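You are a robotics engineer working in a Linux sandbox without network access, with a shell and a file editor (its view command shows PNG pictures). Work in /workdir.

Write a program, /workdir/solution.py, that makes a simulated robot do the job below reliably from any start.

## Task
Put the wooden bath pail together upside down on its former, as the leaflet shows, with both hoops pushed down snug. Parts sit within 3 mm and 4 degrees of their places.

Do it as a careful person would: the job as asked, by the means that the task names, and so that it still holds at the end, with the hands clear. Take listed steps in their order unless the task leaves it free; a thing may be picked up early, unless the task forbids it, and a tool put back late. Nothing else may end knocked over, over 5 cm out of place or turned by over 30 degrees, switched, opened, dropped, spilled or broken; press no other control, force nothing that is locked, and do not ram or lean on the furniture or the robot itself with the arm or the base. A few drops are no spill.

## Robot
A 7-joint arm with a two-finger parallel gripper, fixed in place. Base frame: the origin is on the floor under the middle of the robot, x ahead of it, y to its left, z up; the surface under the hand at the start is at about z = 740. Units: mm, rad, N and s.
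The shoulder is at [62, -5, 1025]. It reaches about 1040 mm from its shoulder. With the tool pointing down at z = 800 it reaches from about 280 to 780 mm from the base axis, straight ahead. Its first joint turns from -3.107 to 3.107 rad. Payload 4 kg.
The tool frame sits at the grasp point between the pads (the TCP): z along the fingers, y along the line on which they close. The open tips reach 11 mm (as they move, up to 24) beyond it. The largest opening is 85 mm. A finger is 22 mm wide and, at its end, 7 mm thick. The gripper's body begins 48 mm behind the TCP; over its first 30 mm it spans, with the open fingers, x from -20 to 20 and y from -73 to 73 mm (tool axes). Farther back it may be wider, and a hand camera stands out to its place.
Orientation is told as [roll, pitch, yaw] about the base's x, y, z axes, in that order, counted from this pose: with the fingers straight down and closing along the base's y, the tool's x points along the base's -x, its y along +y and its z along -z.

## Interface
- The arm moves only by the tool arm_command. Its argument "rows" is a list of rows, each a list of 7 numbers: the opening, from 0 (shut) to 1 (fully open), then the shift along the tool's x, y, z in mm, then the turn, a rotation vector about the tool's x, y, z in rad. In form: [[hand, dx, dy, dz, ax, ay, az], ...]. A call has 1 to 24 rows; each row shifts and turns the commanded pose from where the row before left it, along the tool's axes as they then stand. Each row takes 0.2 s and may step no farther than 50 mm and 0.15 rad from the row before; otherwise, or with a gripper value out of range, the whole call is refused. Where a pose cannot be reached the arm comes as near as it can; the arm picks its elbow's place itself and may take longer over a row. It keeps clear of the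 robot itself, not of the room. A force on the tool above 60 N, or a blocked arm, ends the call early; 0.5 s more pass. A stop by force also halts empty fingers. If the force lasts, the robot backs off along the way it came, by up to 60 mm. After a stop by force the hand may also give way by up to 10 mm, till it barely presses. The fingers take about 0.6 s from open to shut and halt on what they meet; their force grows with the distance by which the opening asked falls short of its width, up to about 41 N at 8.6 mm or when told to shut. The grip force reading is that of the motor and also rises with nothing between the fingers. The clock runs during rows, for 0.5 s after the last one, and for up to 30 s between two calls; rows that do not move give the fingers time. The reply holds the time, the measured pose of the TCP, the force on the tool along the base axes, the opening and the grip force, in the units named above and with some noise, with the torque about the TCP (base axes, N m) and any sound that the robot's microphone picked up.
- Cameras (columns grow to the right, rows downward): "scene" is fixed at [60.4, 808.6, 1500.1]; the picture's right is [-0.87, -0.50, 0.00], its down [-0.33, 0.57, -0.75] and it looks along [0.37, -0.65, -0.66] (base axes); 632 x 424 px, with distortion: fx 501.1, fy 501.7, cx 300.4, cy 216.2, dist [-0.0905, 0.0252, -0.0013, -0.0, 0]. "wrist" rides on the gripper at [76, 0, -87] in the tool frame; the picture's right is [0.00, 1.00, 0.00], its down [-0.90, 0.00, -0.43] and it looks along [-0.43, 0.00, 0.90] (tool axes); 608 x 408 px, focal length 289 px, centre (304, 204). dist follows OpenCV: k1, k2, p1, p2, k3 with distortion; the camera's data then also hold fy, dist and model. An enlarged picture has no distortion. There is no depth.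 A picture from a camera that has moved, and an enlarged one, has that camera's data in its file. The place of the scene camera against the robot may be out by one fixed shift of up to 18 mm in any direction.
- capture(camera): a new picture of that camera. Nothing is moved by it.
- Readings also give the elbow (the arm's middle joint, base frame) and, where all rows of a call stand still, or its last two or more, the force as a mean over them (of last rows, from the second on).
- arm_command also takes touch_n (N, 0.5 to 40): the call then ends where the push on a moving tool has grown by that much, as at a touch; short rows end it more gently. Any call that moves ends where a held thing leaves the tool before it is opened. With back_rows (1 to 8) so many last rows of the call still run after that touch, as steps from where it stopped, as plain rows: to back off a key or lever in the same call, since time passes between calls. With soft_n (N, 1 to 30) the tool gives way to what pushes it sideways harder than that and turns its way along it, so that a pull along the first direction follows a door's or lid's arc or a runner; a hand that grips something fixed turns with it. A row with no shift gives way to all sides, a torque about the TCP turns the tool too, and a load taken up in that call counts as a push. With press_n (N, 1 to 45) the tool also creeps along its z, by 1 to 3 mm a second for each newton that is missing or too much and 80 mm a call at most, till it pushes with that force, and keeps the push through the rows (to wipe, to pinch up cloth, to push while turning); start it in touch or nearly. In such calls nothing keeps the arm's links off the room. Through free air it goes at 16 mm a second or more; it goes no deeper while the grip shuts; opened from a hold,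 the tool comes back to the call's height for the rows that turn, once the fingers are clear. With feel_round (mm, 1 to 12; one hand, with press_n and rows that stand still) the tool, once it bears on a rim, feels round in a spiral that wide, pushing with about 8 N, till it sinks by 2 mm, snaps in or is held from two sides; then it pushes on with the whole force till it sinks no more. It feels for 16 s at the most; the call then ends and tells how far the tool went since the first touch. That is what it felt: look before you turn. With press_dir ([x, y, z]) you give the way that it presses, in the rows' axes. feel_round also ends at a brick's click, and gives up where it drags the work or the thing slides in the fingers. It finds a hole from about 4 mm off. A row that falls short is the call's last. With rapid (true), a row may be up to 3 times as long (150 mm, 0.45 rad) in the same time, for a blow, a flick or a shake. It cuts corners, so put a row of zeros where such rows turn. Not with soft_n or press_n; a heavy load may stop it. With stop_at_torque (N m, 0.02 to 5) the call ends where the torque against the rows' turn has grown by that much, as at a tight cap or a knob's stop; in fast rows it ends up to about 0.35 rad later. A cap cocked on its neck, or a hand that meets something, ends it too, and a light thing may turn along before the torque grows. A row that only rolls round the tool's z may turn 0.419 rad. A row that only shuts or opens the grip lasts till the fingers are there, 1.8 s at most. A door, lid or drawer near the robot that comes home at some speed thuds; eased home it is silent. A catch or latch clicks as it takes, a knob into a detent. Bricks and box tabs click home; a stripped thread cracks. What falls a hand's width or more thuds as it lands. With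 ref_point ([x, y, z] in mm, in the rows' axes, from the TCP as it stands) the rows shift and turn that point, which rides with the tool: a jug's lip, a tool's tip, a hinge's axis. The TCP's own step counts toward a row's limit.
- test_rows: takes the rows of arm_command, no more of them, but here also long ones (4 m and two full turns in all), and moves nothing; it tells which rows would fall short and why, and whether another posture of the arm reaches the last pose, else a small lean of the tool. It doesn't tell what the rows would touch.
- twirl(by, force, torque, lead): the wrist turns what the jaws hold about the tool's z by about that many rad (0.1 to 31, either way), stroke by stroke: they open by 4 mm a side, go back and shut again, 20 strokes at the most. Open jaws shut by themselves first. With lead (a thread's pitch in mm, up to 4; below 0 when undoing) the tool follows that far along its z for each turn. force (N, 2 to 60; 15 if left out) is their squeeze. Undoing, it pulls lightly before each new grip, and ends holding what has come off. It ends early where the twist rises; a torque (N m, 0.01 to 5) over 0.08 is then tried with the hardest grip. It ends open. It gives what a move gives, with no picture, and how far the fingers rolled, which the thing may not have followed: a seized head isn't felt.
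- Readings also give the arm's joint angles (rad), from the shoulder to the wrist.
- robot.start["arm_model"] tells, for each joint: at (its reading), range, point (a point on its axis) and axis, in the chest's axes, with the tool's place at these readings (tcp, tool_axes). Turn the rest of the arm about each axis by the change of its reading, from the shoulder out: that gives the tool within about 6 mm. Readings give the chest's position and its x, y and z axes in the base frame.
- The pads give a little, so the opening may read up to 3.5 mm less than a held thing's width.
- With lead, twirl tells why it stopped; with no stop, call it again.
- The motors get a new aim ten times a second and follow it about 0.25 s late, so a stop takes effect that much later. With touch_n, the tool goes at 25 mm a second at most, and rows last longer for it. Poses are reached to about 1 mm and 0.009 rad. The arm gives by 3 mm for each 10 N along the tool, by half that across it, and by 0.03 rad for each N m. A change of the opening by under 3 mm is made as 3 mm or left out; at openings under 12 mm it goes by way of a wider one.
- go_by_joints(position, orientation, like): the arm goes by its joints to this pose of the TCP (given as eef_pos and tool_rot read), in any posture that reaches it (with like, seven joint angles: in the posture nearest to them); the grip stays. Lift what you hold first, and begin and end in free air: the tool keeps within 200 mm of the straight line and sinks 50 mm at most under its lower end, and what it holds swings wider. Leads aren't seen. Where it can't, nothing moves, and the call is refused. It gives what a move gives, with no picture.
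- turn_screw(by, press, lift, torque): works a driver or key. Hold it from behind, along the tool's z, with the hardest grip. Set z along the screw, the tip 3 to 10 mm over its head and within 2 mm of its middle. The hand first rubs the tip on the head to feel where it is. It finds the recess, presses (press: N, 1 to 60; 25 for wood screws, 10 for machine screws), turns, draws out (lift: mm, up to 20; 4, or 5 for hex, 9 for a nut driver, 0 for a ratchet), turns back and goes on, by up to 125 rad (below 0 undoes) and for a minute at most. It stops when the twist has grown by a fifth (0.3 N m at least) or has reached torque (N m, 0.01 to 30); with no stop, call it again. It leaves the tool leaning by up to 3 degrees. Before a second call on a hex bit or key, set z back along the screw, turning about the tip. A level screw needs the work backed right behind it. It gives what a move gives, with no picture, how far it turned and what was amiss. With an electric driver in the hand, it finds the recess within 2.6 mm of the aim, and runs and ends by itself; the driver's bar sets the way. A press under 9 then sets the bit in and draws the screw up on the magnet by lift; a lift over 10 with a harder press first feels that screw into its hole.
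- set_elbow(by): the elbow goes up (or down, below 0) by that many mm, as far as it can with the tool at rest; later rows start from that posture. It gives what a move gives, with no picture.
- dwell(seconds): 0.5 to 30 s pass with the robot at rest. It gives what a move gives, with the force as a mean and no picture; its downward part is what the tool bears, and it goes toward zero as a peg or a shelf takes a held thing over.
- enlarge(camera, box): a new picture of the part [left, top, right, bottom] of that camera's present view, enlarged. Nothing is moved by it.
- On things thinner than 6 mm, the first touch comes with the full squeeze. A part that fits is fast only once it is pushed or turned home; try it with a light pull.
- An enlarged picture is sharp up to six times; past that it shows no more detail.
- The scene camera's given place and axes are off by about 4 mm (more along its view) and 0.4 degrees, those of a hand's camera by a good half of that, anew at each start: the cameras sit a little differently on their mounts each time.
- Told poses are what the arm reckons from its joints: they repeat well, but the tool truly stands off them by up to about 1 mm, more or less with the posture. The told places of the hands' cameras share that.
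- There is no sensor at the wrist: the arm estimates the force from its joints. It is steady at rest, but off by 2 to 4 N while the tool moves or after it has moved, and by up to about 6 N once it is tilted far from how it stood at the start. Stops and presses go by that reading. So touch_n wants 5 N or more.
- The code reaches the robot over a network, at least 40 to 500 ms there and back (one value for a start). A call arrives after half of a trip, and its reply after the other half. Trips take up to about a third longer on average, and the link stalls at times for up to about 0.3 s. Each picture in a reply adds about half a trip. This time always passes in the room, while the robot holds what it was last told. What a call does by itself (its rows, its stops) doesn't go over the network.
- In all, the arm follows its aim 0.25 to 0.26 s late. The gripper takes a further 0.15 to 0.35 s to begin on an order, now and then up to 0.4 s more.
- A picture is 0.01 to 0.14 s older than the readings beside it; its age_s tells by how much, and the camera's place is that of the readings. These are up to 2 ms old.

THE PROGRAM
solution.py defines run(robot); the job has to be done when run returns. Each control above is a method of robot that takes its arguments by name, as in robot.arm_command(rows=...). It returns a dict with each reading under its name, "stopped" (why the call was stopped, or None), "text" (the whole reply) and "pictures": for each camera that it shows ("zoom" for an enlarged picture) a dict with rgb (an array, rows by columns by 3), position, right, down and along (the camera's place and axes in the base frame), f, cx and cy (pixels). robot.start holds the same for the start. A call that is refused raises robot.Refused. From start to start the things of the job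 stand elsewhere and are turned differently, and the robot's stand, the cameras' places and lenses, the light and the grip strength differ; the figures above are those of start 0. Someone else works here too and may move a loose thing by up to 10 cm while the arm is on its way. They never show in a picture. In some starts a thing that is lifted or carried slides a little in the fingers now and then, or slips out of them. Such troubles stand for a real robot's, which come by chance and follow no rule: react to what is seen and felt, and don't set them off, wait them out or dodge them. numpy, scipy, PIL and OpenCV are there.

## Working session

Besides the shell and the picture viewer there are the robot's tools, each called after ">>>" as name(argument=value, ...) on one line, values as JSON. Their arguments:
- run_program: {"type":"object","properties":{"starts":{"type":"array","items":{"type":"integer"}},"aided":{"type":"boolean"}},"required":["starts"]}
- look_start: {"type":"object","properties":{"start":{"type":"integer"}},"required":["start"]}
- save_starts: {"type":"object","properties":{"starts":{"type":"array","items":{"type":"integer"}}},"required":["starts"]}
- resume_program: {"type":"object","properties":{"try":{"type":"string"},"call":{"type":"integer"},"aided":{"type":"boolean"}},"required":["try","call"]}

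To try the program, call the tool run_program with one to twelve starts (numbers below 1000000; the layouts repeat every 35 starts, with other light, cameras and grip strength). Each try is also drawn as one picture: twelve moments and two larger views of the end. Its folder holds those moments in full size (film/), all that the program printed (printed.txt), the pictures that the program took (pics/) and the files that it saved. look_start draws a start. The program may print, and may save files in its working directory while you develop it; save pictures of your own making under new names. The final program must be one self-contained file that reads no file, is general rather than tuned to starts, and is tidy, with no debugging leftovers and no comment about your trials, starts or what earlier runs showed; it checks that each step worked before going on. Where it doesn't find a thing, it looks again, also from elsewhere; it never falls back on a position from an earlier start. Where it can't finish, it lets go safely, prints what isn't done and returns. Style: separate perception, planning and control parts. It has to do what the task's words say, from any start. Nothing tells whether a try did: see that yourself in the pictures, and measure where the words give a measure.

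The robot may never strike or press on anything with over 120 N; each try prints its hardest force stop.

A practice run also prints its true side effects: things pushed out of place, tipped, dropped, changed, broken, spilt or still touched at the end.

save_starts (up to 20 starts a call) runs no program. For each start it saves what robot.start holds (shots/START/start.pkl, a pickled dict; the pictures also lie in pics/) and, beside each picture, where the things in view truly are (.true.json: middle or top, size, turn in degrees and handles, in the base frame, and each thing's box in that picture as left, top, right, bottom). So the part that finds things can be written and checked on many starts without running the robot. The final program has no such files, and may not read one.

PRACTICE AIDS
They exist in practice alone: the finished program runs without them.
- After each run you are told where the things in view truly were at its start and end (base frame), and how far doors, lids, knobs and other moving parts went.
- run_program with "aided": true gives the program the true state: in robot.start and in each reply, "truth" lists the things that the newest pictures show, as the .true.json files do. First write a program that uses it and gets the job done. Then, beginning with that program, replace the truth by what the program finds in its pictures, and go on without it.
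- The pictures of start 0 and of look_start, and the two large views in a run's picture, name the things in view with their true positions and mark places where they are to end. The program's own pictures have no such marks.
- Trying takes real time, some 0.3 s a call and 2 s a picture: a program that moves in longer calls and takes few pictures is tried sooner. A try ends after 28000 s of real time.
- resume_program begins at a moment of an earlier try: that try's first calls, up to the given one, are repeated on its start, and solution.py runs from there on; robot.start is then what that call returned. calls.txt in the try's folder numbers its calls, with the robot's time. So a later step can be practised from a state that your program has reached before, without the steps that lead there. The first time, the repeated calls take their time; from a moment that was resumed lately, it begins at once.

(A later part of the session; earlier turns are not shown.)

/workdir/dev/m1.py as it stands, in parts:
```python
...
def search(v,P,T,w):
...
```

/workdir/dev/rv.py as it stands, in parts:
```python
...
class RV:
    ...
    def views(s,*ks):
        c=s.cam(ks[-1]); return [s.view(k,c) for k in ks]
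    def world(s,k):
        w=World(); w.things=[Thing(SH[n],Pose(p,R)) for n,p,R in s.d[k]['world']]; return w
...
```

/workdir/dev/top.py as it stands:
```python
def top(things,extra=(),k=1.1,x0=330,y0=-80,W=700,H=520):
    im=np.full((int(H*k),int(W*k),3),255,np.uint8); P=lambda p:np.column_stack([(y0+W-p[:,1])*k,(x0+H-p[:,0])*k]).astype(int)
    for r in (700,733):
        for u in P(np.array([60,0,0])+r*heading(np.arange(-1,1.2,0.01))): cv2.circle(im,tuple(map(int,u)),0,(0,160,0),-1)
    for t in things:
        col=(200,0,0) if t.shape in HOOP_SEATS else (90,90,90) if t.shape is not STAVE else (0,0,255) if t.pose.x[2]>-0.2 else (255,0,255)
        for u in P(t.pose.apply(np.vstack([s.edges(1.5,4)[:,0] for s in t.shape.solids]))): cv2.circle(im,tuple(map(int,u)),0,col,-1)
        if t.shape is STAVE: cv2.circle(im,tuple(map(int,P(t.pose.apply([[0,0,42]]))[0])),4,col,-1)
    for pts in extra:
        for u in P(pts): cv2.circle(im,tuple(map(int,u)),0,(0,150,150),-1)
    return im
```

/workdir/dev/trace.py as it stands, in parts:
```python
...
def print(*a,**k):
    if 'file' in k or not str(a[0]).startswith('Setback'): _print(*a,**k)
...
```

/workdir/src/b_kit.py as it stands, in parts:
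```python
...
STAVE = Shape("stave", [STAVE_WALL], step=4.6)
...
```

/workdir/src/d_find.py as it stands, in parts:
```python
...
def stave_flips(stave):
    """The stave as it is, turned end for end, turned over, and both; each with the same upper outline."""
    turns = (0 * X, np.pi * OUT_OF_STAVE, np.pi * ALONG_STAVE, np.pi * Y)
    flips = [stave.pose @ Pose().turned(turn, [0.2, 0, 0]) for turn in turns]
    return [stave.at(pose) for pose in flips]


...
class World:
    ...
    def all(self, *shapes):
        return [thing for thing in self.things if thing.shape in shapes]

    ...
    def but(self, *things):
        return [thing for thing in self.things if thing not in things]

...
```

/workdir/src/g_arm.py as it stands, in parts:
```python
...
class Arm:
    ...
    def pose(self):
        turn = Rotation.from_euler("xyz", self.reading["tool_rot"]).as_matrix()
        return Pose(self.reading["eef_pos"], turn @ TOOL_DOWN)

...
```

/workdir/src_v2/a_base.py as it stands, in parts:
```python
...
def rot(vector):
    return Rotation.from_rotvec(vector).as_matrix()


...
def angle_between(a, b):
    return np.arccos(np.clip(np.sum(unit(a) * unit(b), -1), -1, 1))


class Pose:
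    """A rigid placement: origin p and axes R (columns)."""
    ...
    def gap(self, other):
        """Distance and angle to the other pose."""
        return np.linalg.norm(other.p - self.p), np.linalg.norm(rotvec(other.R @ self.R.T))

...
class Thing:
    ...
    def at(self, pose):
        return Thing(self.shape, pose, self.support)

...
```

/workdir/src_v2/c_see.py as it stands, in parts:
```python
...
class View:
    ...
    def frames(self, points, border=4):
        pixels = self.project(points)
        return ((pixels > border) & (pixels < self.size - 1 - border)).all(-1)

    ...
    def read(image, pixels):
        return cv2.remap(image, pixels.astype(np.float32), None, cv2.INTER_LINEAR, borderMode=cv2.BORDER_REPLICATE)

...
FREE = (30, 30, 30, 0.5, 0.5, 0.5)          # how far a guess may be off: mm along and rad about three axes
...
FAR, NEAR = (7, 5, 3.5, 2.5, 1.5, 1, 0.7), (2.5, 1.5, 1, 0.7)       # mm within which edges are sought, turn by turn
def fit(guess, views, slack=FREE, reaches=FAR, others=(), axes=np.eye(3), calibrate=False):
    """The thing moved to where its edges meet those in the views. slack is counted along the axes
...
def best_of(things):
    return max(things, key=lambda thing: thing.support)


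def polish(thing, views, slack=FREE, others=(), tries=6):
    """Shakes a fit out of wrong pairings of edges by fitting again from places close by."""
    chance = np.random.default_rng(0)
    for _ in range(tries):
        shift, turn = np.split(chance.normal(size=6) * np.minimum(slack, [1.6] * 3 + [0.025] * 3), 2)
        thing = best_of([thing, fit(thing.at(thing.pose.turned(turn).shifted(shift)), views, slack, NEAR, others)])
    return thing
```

View /workdir/v/a.png

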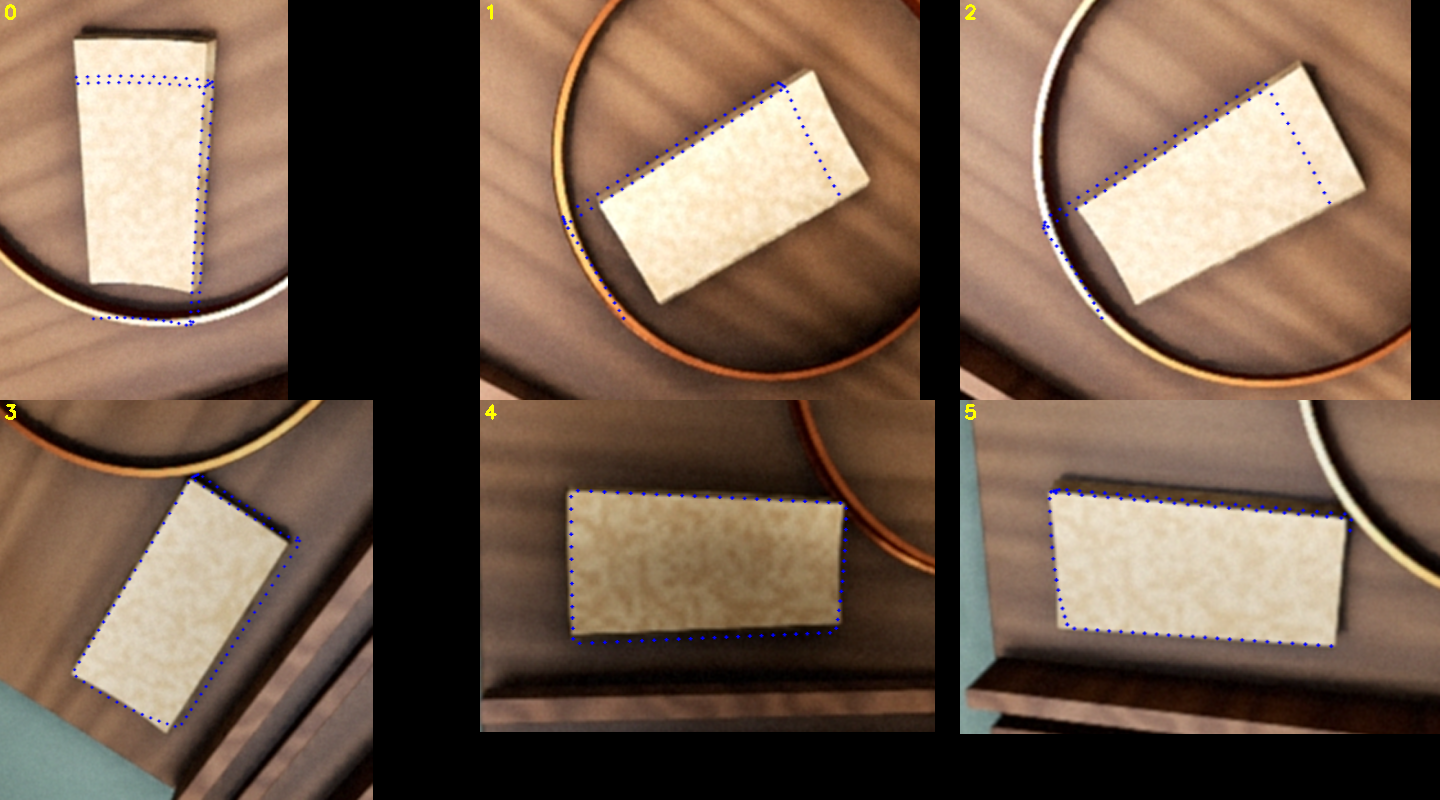

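```bash
cd /workdir && cat > dev/l1.py <<'E'
exec(open('/workdir/dev/rv.py').read().split("if __name__")[0])
import re
def old(stave,views,others):
    stave = best_of([fit(flip, views, FREE, FAR[1:], others) for flip in stave_flips(stave)])
    return polish(stave, views, FREE, others, 3)
def refine(stave, views, others):
    for _ in range(3):
        jolts = [Pose(along * Z, rot(roll * Z)) for along, roll in ((0, 0), (12, 0), (-12, 0), (0, 0.16), (0, -0.16))]
        fits = [fit(flip.at(flip.pose @ jolt), views, FREE, FAR[1:], others) for flip in stave_flips(stave) for jolt in jolts]
        best = polish(best_of(fits), views, FREE, others, 3)
        gain, stave = best.support - stave.support, best_of([stave, best])
        if gain < 0.04:
            break
    return stave
cases=[]
for d in sorted(glob.glob('/workdir/runs/02[12]_*')):
    L=open(d+'/trace.txt').read(); 
    if 'start29' in d or not re.search('== review',L): continue
    r=RV(d.split('/')[-1]); seen=[]
    for k in [int(m) for m in re.findall(r'== review call \d+ pic (\d+)',L)]:
        if k+4>len(r.d): continue
        tr=[x for j in range(3) for x in r.d[k+j]['truth'] if 'pail stave' in x['name'] and x['tilt']>20]; w=r.world(k+3)
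        for s in w.all(STAVE):
            if s.pose.z[2]<0.9 and tr:
                x=min(tr,key=lambda x:np.linalg.norm(s.pose.p-x['centre']))
                if np.linalg.norm(s.pose.p-x['centre'])<25 and tuple(x['centre']) not in seen:
                    vs=r.views(k,k+1,k+2)
                    if all(v.frames(s.pose.p[None],30)[0] for v in vs): seen.append(tuple(x['centre'])); cases.append((d[-11:],k,vs,s,w.but(s),x))
part=int(sys.argv[1]); rng=np.random.default_rng(0); R=[]
for n,k,vs,s,O,x in cases[part::2]:
    s.support=0; G=[s]+[f.at(f.pose@Pose(rng.normal(size=3)*[2,2,6],rot(rng.normal(size=3)*[.04,.04,.12]))) for f in stave_flips(s)[1:]]
    t=time.time(); A=[old(g,vs,O) for g in G]; t1=time.time(); B=[refine(g,vs,O) for g in G]; t2=time.time(); ref=best_of(A+B)
    ok=lambda f:f.pose.gap(ref.pose)[0]<2 and f.pose.gap(ref.pose)[1]<0.08
    R.append([np.mean([ok(f) for f in A]),np.mean([ok(f) for f in B]),(t1-t)/4,(t2-t1)/4]); e=np.linalg.norm(ref.pose.p-x['centre']); dt=np.degrees(angle_between(ref.pose.z,Z))-x['tilt']
    if R[-1][1]<1 or e>2 or abs(dt)>2 or ref.support<0.66: print(n,k,f'ref s{ref.support:.2f} e{e:.1f} dt{dt:.0f}',R[-1][:2],[round(f.support,2) for f in B])
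print(len(R),np.mean(R,0))
E
(python3 dev/l1.py 0 > /tmp/a1 & python3 dev/l1.py 1 > /tmp/a2; wait); cat /tmp/a1 /tmp/a2 | sed 's/np.float64//g'
```

```text
/021_start1 63 ref s0.67 e4.5 dt-9 [(0.0), (0.25)] [0.65, 0.65, 0.67, 0.65]
021_start10 90 ref s0.82 e3.7 dt-10 [(0.25), (1.0)] [0.82, 0.82, 0.82, 0.82]
/021_start3 57 ref s0.70 e1.4 dt1 [(0.0), (0.25)] [0.65, 0.7, 0.65, 0.65]
/021_start3 73 ref s0.71 e2.5 dt-9 [(0.25), (1.0)] [0.71, 0.71, 0.71, 0.71]
022_start19 90 ref s0.51 e12.5 dt0 [(0.75), (0.75)] [0.51, 0.51, 0.48, 0.51]
022_start19 227 ref s0.71 e0.6 dt1 [(0.0), (0.25)] [0.5, 0.71, 0.5, 0.5]
022_start19 286 ref s0.50 e29.0 dt-1 [(0.25), (0.25)] [0.48, 0.48, 0.5, 0.48]
022_start19 333 ref s0.76 e0.9 dt-0 [(0.25), (0.25)] [0.43, 0.76, 0.43, 0.43]
022_start20 69 ref s0.63 e0.9 dt-0 [(1.0), (1.0)] [0.63, 0.63, 0.63, 0.63]
022_start20 90 ref s0.64 e0.6 dt0 [(1.0), (1.0)] [0.64, 0.64, 0.64, 0.64]
/022_start4 83 ref s0.78 e3.9 dt-9 [(0.0), (1.0)] [0.78, 0.74, 0.74, 0.74]
33 [0.72 0.88 0.12 0.85]
/021_start2 33 ref s0.80 e2.6 dt-9 [(0.25), (1.0)] [0.8, 0.8, 0.8, 0.8]
/021_start3 57 ref s0.64 e1.7 dt-1 [(1.0), (1.0)] [0.64, 0.64, 0.64, 0.64]
/022_start1 75 ref s0.67 e3.8 dt-11 [(0.25), (1.0)] [0.66, 0.65, 0.65, 0.67]
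022_start19 57 ref s0.42 e20.6 dt-12 [(0.5), (1.0)] [0.42, 0.42, 0.42, 0.42]
022_start19 227 ref s0.77 e3.5 dt-10 [(0.0), (0.75)] [0.77, 0.73, 0.77, 0.77]
022_start19 319 ref s0.77 e0.8 dt-0 [(0.25), (0.5)] [0.43, 0.43, 0.77, 0.77]
/022_start4 72 ref s0.73 e3.7 dt-10 [(0.25), (0.75)] [0.71, 0.73, 0.73, 0.73]
/022_start5 142 ref s0.76 e0.3 dt0 [(0.75), (0.75)] [0.75, 0.76, 0.75, 0.76]
32 [0.81 0.96 0.12 0.85]
```

```bash
cd /workdir && ls src dev && wc -l src/* && cat src/a_base.py src/b_kit.py
```

```text
dev:
c1.py
c2.py
d1.py
ds.py
e1.py
e2.py
e3.py
e4.py
e5.py
e6.py
e7.py
e8.py
geo0.py
h1.py
hoopviews14.pkl
l1.py
lf.py
lf2.py
lf3.py
lib0.py
m0.npy
m1.py
m2.py
m3.py
pics.py
r7.py
r7b.py
res0.py
resume.py
rl.py
rv.py
show.py
slips.py
sm.py
st.py
sup.py
t1.py
t10.py
t11.py
t12.py
t13.py
t2.py
t3.py
t4.py
t5.py
t6.py
t7.py
t8.py
t9.py
t_kin.py
top.py
tr.sh
trace.py
v1.py
w10.pkl
w15.pkl
w18.pkl
w19.pkl
w20.pkl
w21.pkl
w25.pkl
w26.pkl
w27.pkl
w29.pkl
w3.pkl
w33.pkl
w5.pkl
w9.pkl
x0.py

src:
a_base.py
b_kit.py
c_see.py
d_find.py
e_kin.py
f_plan.py
g_arm.py
h_job.py
  250 src/a_base.py
   78 src/b_kit.py
  182 src/c_see.py
  312 src/d_find.py
  107 src/e_kin.py
  366 src/f_plan.py
  244 src/g_arm.py
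  414 src/h_job.py
 1953 total
"""Puts the wooden bath pail together upside down on its former.

The order is the leaflet's: the bottom goes on the former, ten staves go round it one beside
the other, then the thin hoop and the broad hoop are laid over them and pushed down.
Staves that lie about are first stood up in the rack. Units are mm, rad, N and s.
"""
from contextlib import suppress
from dataclasses import dataclass
from functools import cached_property, lru_cache
from itertools import combinations, islice, product

import cv2
import numpy as np
from scipy.ndimage import gaussian_filter1d
from scipy.spatial.transform import Rotation

# =============================================================================================
# Geometry
# =============================================================================================

X, Y, Z = np.eye(3)
deg = np.radians


def unit(v):
    v = np.asarray(v, float)
    return v / np.maximum(np.linalg.norm(v, axis=-1, keepdims=True), 1e-12)


def rot(vector):
    return Rotation.from_rotvec(vector).as_matrix()


def rotvec(matrix):
    return Rotation.from_matrix(matrix).as_rotvec()


def heading(angle):
    """Level unit vectors at these angles from the base's x."""
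    angle = np.asarray(angle, float)
    return np.stack([np.cos(angle), np.sin(angle), np.zeros_like(angle)], -1)


def bearing(v):
    return np.arctan2(v[..., 1], v[..., 0])


def wrap(angle):
    return (angle + np.pi) % (2 * np.pi) - np.pi


def angle_between(a, b):
    return np.arccos(np.clip(np.sum(unit(a) * unit(b), -1), -1, 1))


class Pose:
    """A rigid placement: origin p and axes R (columns)."""

    def __init__(self, p=(0, 0, 0), R=None):
        self.p = np.array(p, float)
        self.R = np.eye(3) if R is None else np.array(R, float)

    @staticmethod
    def from_axes(p, y, z):
        """The pose with this z axis, and its y axis as near to y as can be."""
        z = unit(z)
        x = unit(np.cross(y, z))
        return Pose(p, np.column_stack([x, np.cross(z, x), z]))

    def __matmul__(self, other):
        return Pose(self.R @ other.p + self.p, self.R @ other.R)

    def inv(self):
        return Pose(-self.R.T @ self.p, self.R.T)

    def apply(self, points):
        return np.asarray(points, float) @ self.R.T + self.p

    def local(self, points):
        return (np.asarray(points, float) - self.p) @ self.R

    def shifted(self, v):
        return Pose(self.p + v, self.R)

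    def turned(self, vector, about=None):
        about = self.p if about is None else np.asarray(about, float)
        turn = rot(vector)
        return Pose(about + turn @ (self.p - about), turn @ self.R)

    def towards(self, other, share):
        turn = rotvec(other.R @ self.R.T)
        return Pose(self.p + share * (other.p - self.p), rot(share * turn) @ self.R)

    def gap(self, other):
        """Distance and angle to the other pose."""
        return np.linalg.norm(other.p - self.p), np.linalg.norm(rotvec(other.R @ self.R.T))

    x = property(lambda self: self.R[:, 0])
    y = property(lambda self: self.R[:, 1])
    z = property(lambda self: self.R[:, 2])


def signed_distance(*gaps):
    """The distance from a body, given how far outside it a point lies in directions at right angles."""
    gaps = np.stack(gaps)
    return np.sqrt((np.maximum(gaps, 0) ** 2).sum(0)) + np.minimum(gaps.max(0), 0)


class Solid:
    """A body into which place() maps the unit cube; faces lists the (axis, side) that bound it."""

    def sample(self, fixed, step, ends, least=4):
        """Cube coordinates about a step apart, with those of the fixed (axis, side) pairs held."""
        ticks = []
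        for length in self.lengths:
            count = max(int(np.ceil(length / step)), 1 if ends else least)
            ticks.append(np.linspace(0, 1, count + 1) if ends else (np.arange(count) + 0.5) / count)
        for axis, side in fixed:
            ticks[axis] = [float(side)]
        return np.stack(np.meshgrid(*ticks), -1).reshape(-1, 3)

    def skin(self, step):
        return np.vstack([self.place(self.sample([face], step, True)) for face in self.faces])

    def edges(self, step, least):
        """For points on the edges: the place, the tangent and the normals of the two faces."""
        found = []
        for one, other in combinations(self.faces, 2):
            if one[0] != other[0]:
                cube = self.sample([one, other], step, False, least)
                points = self.place(cube)
                ways = [unit(self.place(cube + 1e-4 * e) - points) for e in np.eye(3)]
                normals = [(2 * side - 1) * unit(np.cross(ways[axis - 2], ways[axis - 1]))
                           for axis, side in (one, other)]
                found.append(np.stack([points, ways[3 - one[0] - other[0]], *normals], 1))
        return np.vstack(found)

    @cached_property
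    def bounds(self):
        points = self.skin(max(self.lengths) / 40)
        return points.min(0), points.max(0)

    def crossed(self, starts, ways):
        """Which of these rays go through the body."""
        walls = (np.array(self.bounds)[:, None] - starts) / np.where(np.abs(ways) < 1e-9, 1e-9, ways)
        enter, leave = np.maximum(walls.min(0).max(1), 1.5), walls.max(0).min(1)
        hit = leave > enter
        if hit.any():
            along = np.linspace(enter[hit], leave[hit], 22)[1:-1, :, None]
            hit[hit] = (self.distance(starts[hit] + along * ways[hit]) < -0.1).any(0)
        return hit


class Box(Solid):
    faces = list(product(range(3), (0, 1)))

    def __init__(self, x, y, z):
        self.low, self.high = np.sort(np.array([x, y, z], float)).T
        self.lengths = self.high - self.low

    def place(self, cube):
        return self.low + cube * self.lengths

    def distance(self, points):
        return signed_distance(*np.moveaxis(np.maximum(self.low - points, points - self.high), -1, 0))


class Round(Solid):
    """A cone, a conical ring or a sector of one; radii are given at its lower and upper end."""

    def __init__(self, z, outer, inner=(0, 0), half_angle=np.pi, axis_x=0.0):
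        self.z, self.outer, self.inner = z, outer, inner
        self.half_angle, self.axis = half_angle, axis_x * X
        self.lengths = outer[0] - inner[0], 2 * half_angle * outer[0], z[1] - z[0]
        self.faces = [(0, 1), (2, 0), (2, 1)]
        if any(inner):
            self.faces.append((0, 0))
        if half_angle < np.pi:
            self.faces += [(1, 0), (1, 1)]

    def radii(self, share):
        return [low + share * (high - low) for low, high in (self.inner, self.outer)]

    def place(self, cube):
        across, around, up = cube.T
        inner, outer = self.radii(up)
        radius, z = inner + across * (outer - inner), self.z[0] + up * self.lengths[2]
        return self.axis + radius[:, None] * heading((2 * around - 1) * self.half_angle) + z[:, None] * Z

    def distance(self, points):
        x, y, z = np.moveaxis(points - self.axis, -1, 0)
        inner, outer = self.radii(np.clip((z - self.z[0]) / self.lengths[2], 0, 1))
        radius = np.hypot(x, y)
        gaps = [np.maximum(inner - radius, radius - outer) if any(self.inner) else radius - outer,
                np.maximum(self.z[0] - z, z - self.z[1])]
        if self.half_angle < np.pi:
            gaps.append(np.abs(y) * np.cos(self.half_angle) - x * np.sin(self.half_angle))
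        return signed_distance(*gaps)


class Shape:
    """The solids that make up a kind of thing. Edges lower than foot are not looked for; the others
    are looked for at points a step apart, and at no fewer than least."""

    def __init__(self, name, solids, step=5.0, foot=-np.inf, least=4):
        self.name, self.solids, self.step, self.foot, self.least = name, solids, step, foot, least

    @cached_property
    def edges(self):
        edges = np.vstack([solid.edges(self.step, self.least) for solid in self.solids])
        return edges[edges[:, 0, 2] > self.foot]

    @cached_property
    def skin(self):
        return np.vstack([solid.skin(self.step) for solid in self.solids])

    @cached_property
    def core(self):
        return np.vstack([solid.place(solid.sample([(0, 0.5)], self.step, False)) for solid in self.solids])

    @cached_property
    def bounds(self):
        corners = np.vstack([solid.bounds for solid in self.solids])
        return corners.min(0), corners.max(0)


@dataclass(eq=False)
class Thing:
    """A shape at a place; support is the share of its edges that the pictures bore out."""
    shape: Shape
    pose: Pose
    support: float = 0.0

    def at(self, pose):
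        return Thing(self.shape, pose, self.support)

    def distance(self, points, limit=25.0):
        """Signed distances of the points, cut off at the limit."""
        local = self.pose.local(points)
        result = np.full(local.shape[:-1], limit)
        low, high = self.shape.bounds
        near = ((local > low - limit) & (local < high + limit)).all(-1)
        if near.any():
            result[near] = np.min([solid.distance(local[near]) for solid in self.shape.solids], 0)
        return np.minimum(result, limit)

    def hides(self, points, eye):
        starts = self.pose.local(points)
        ways = unit(self.pose.local(eye) - starts)
        return np.any([solid.crossed(starts, ways) for solid in self.shape.solids], 0)


# =============================================================================================
# The kit of parts and the robot's hand
# =============================================================================================

TABLE_Z = 740.0
BOARD = 6.0                     # thickness of the boards that the parts lie on
SLOPE = np.tan(deg(5))          # of the former, the staves and the hoops
STAVES = 10
PITCH = 2 * np.pi / STAVES

# The former's origin is in the middle of it, level with the floor of the groove for the staves.
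FORMER_TOP, FORMER_FOOT = 80.0, 18.0
FORMER = Shape("former", [Round((0, FORMER_TOP), (80.35, 73.35)),
                          Round((-FORMER_FOOT, 5), (104.9, 104.9), (92.6, 92.6)),
                          Round((-FORMER_FOOT, 0), (93, 93))], step=7, foot=2)
BOTTOM_RADIUS = 73.2
BOTTOM = Shape("bottom", [Round((0, 10), (BOTTOM_RADIUS, 72.3))], step=6)
PEDESTAL_RADIUS, PEDESTAL_HEIGHT = 42.5, 40.0
PEDESTAL = Shape("pedestal", [Round((-PEDESTAL_HEIGHT, 0), (PEDESTAL_RADIUS, PEDESTAL_RADIUS))])

# A stave's x points out of the pail and its z to the narrow end; the pail's axis is at -STAVE_RADIUS.
STAVE_RADIUS = 79.3
STAVE_WALL = Round((-50, 50), (89.9, 81.15), (80.9, 72.15), deg(17.8), -STAVE_RADIUS)
STAVE = Shape("stave", [STAVE_WALL], step=4.6)
HELD_STAVE = Shape("stave", [STAVE_WALL], least=20)         # in the fingers, its short edges tell the most
PAIL = Shape("former", [*FORMER.solids[1:], Round((0, 100), STAVE_WALL.outer, STAVE_WALL.inner)], step=7, foot=2)
ALONG_STAVE, OUT_OF_STAVE = unit([-SLOPE, 0, 1]), unit([1, 0, SLOPE])

# A hoop's origin is level with its lower edge. HOOP_SEATS holds that edge's height on the former when snug.
THIN_HOOP = Shape("thin hoop", [Round((0, 12), (91.0, 88.7), (87.35, 86.3))], step=6, foot=5)
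BROAD_HOOP = Shape("broad hoop", [Round((0, 20), (87.0, 84.0), (83.35, 81.6))], step=6, foot=5)
HOOP_SEATS = {THIN_HOOP: 19.5, BROAD_HOOP: 63.5}
PAIL_RADIUS = 88.9              # at the foot of the staves, when a hoop has drawn them together

# The rack's origin is in the middle of its board's upper face. Staves lean on the tall rails.
TALL_RAILS, RAIL_WIDTH, RAIL_HEIGHT = (-128.0, -68.0), 8.0, 30.0
RACK = Shape("rack", [Box((-160, 160), (-165, 165), (-BOARD, 0))]
             + [Box((-157.5, 157.5), (y + off - RAIL_WIDTH / 2, y + off + RAIL_WIDTH / 2), (0, height))
                for y in TALL_RAILS for off, height in ((0, RAIL_HEIGHT), (-24.7, 12))], step=14, foot=-1)

RACK_PLACES = [Pose((x, y - 8.8, 50), rot(-np.pi / 2 * Z)) for y in TALL_RAILS for x in 63.0 * np.arange(-2, 3)]
TRAY = Shape("hoop board", [Box((-135, 135), (-165, 165), (-BOARD, 0))], step=14, foot=-1)

# The room behind the former, where the leaflet stands, is kept out of. Its origin is the former's.
BACKGROUND = Shape("background", [Box((225 + 22 * k, 700), (-330, 330), (-18, 25 + 50 * k)) for k in range(6)], step=50)
COLUMN = Thing(Shape("robot", [Round((TABLE_Z, 1200), (110, 110))], step=50), Pose((60, 0, 0)))

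TOOL_DOWN = np.diag([-1.0, 1.0, -1.0])
MAX_OPENING = 85.0
PAD_HALF_WIDTH = 11.0


def tip_reach(width):
    """How far the fingertips stand beyond the TCP at this opening."""
    return np.sqrt(57.5 ** 2 - (width / 2 - 5.5) ** 2) - 33.0


@lru_cache(maxsize=None)
def fingers(opening):
    """Pads, finger bones and linkage in the tool's frame."""
    gap, tip = opening / 2, tip_reach(opening)
    parts = [(PAD_HALF_WIDTH, 0, 7, 37.5, 0), (7.5, 7, 14, 40, 6), (19.5, 0, 20, 50, 37), (19.5, 4, 32, 66, 44)]
    boxes = [Box((-x, x), (side * (gap + inner), side * (gap + outer)), (tip - back, tip - front))
             for side in (-1, 1) for x, inner, outer, back, front in parts]
    span = 64 + 6 * opening / MAX_OPENING
    return Shape("fingers", boxes + [Box((-20, 20), (-span, span), (-95, tip - 86)),
                                     Box((-20, 20), (-42, 42), (-95, -50))])


@lru_cache(maxsize=None)
def hand_points(opening):
    """Points all over the fingers, the gripper, its camera and the wrist, in the tool's frame."""
    body = [Round((-135, -85), (40, 40)), Round((-360, -135), (47, 47)), Box((-53, -30), (-17, 17), (-121, -84)),
            Box((64, 98), (-15, 15), (-135, -84)), Box((35, 80), (-45, 45), (-170, -135))]
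    return np.vstack([solid.skin(4 if solid.high[2] > 0 else 12) for solid in fingers(opening).solids]
                     + [solid.skin(18) for solid in body])
```

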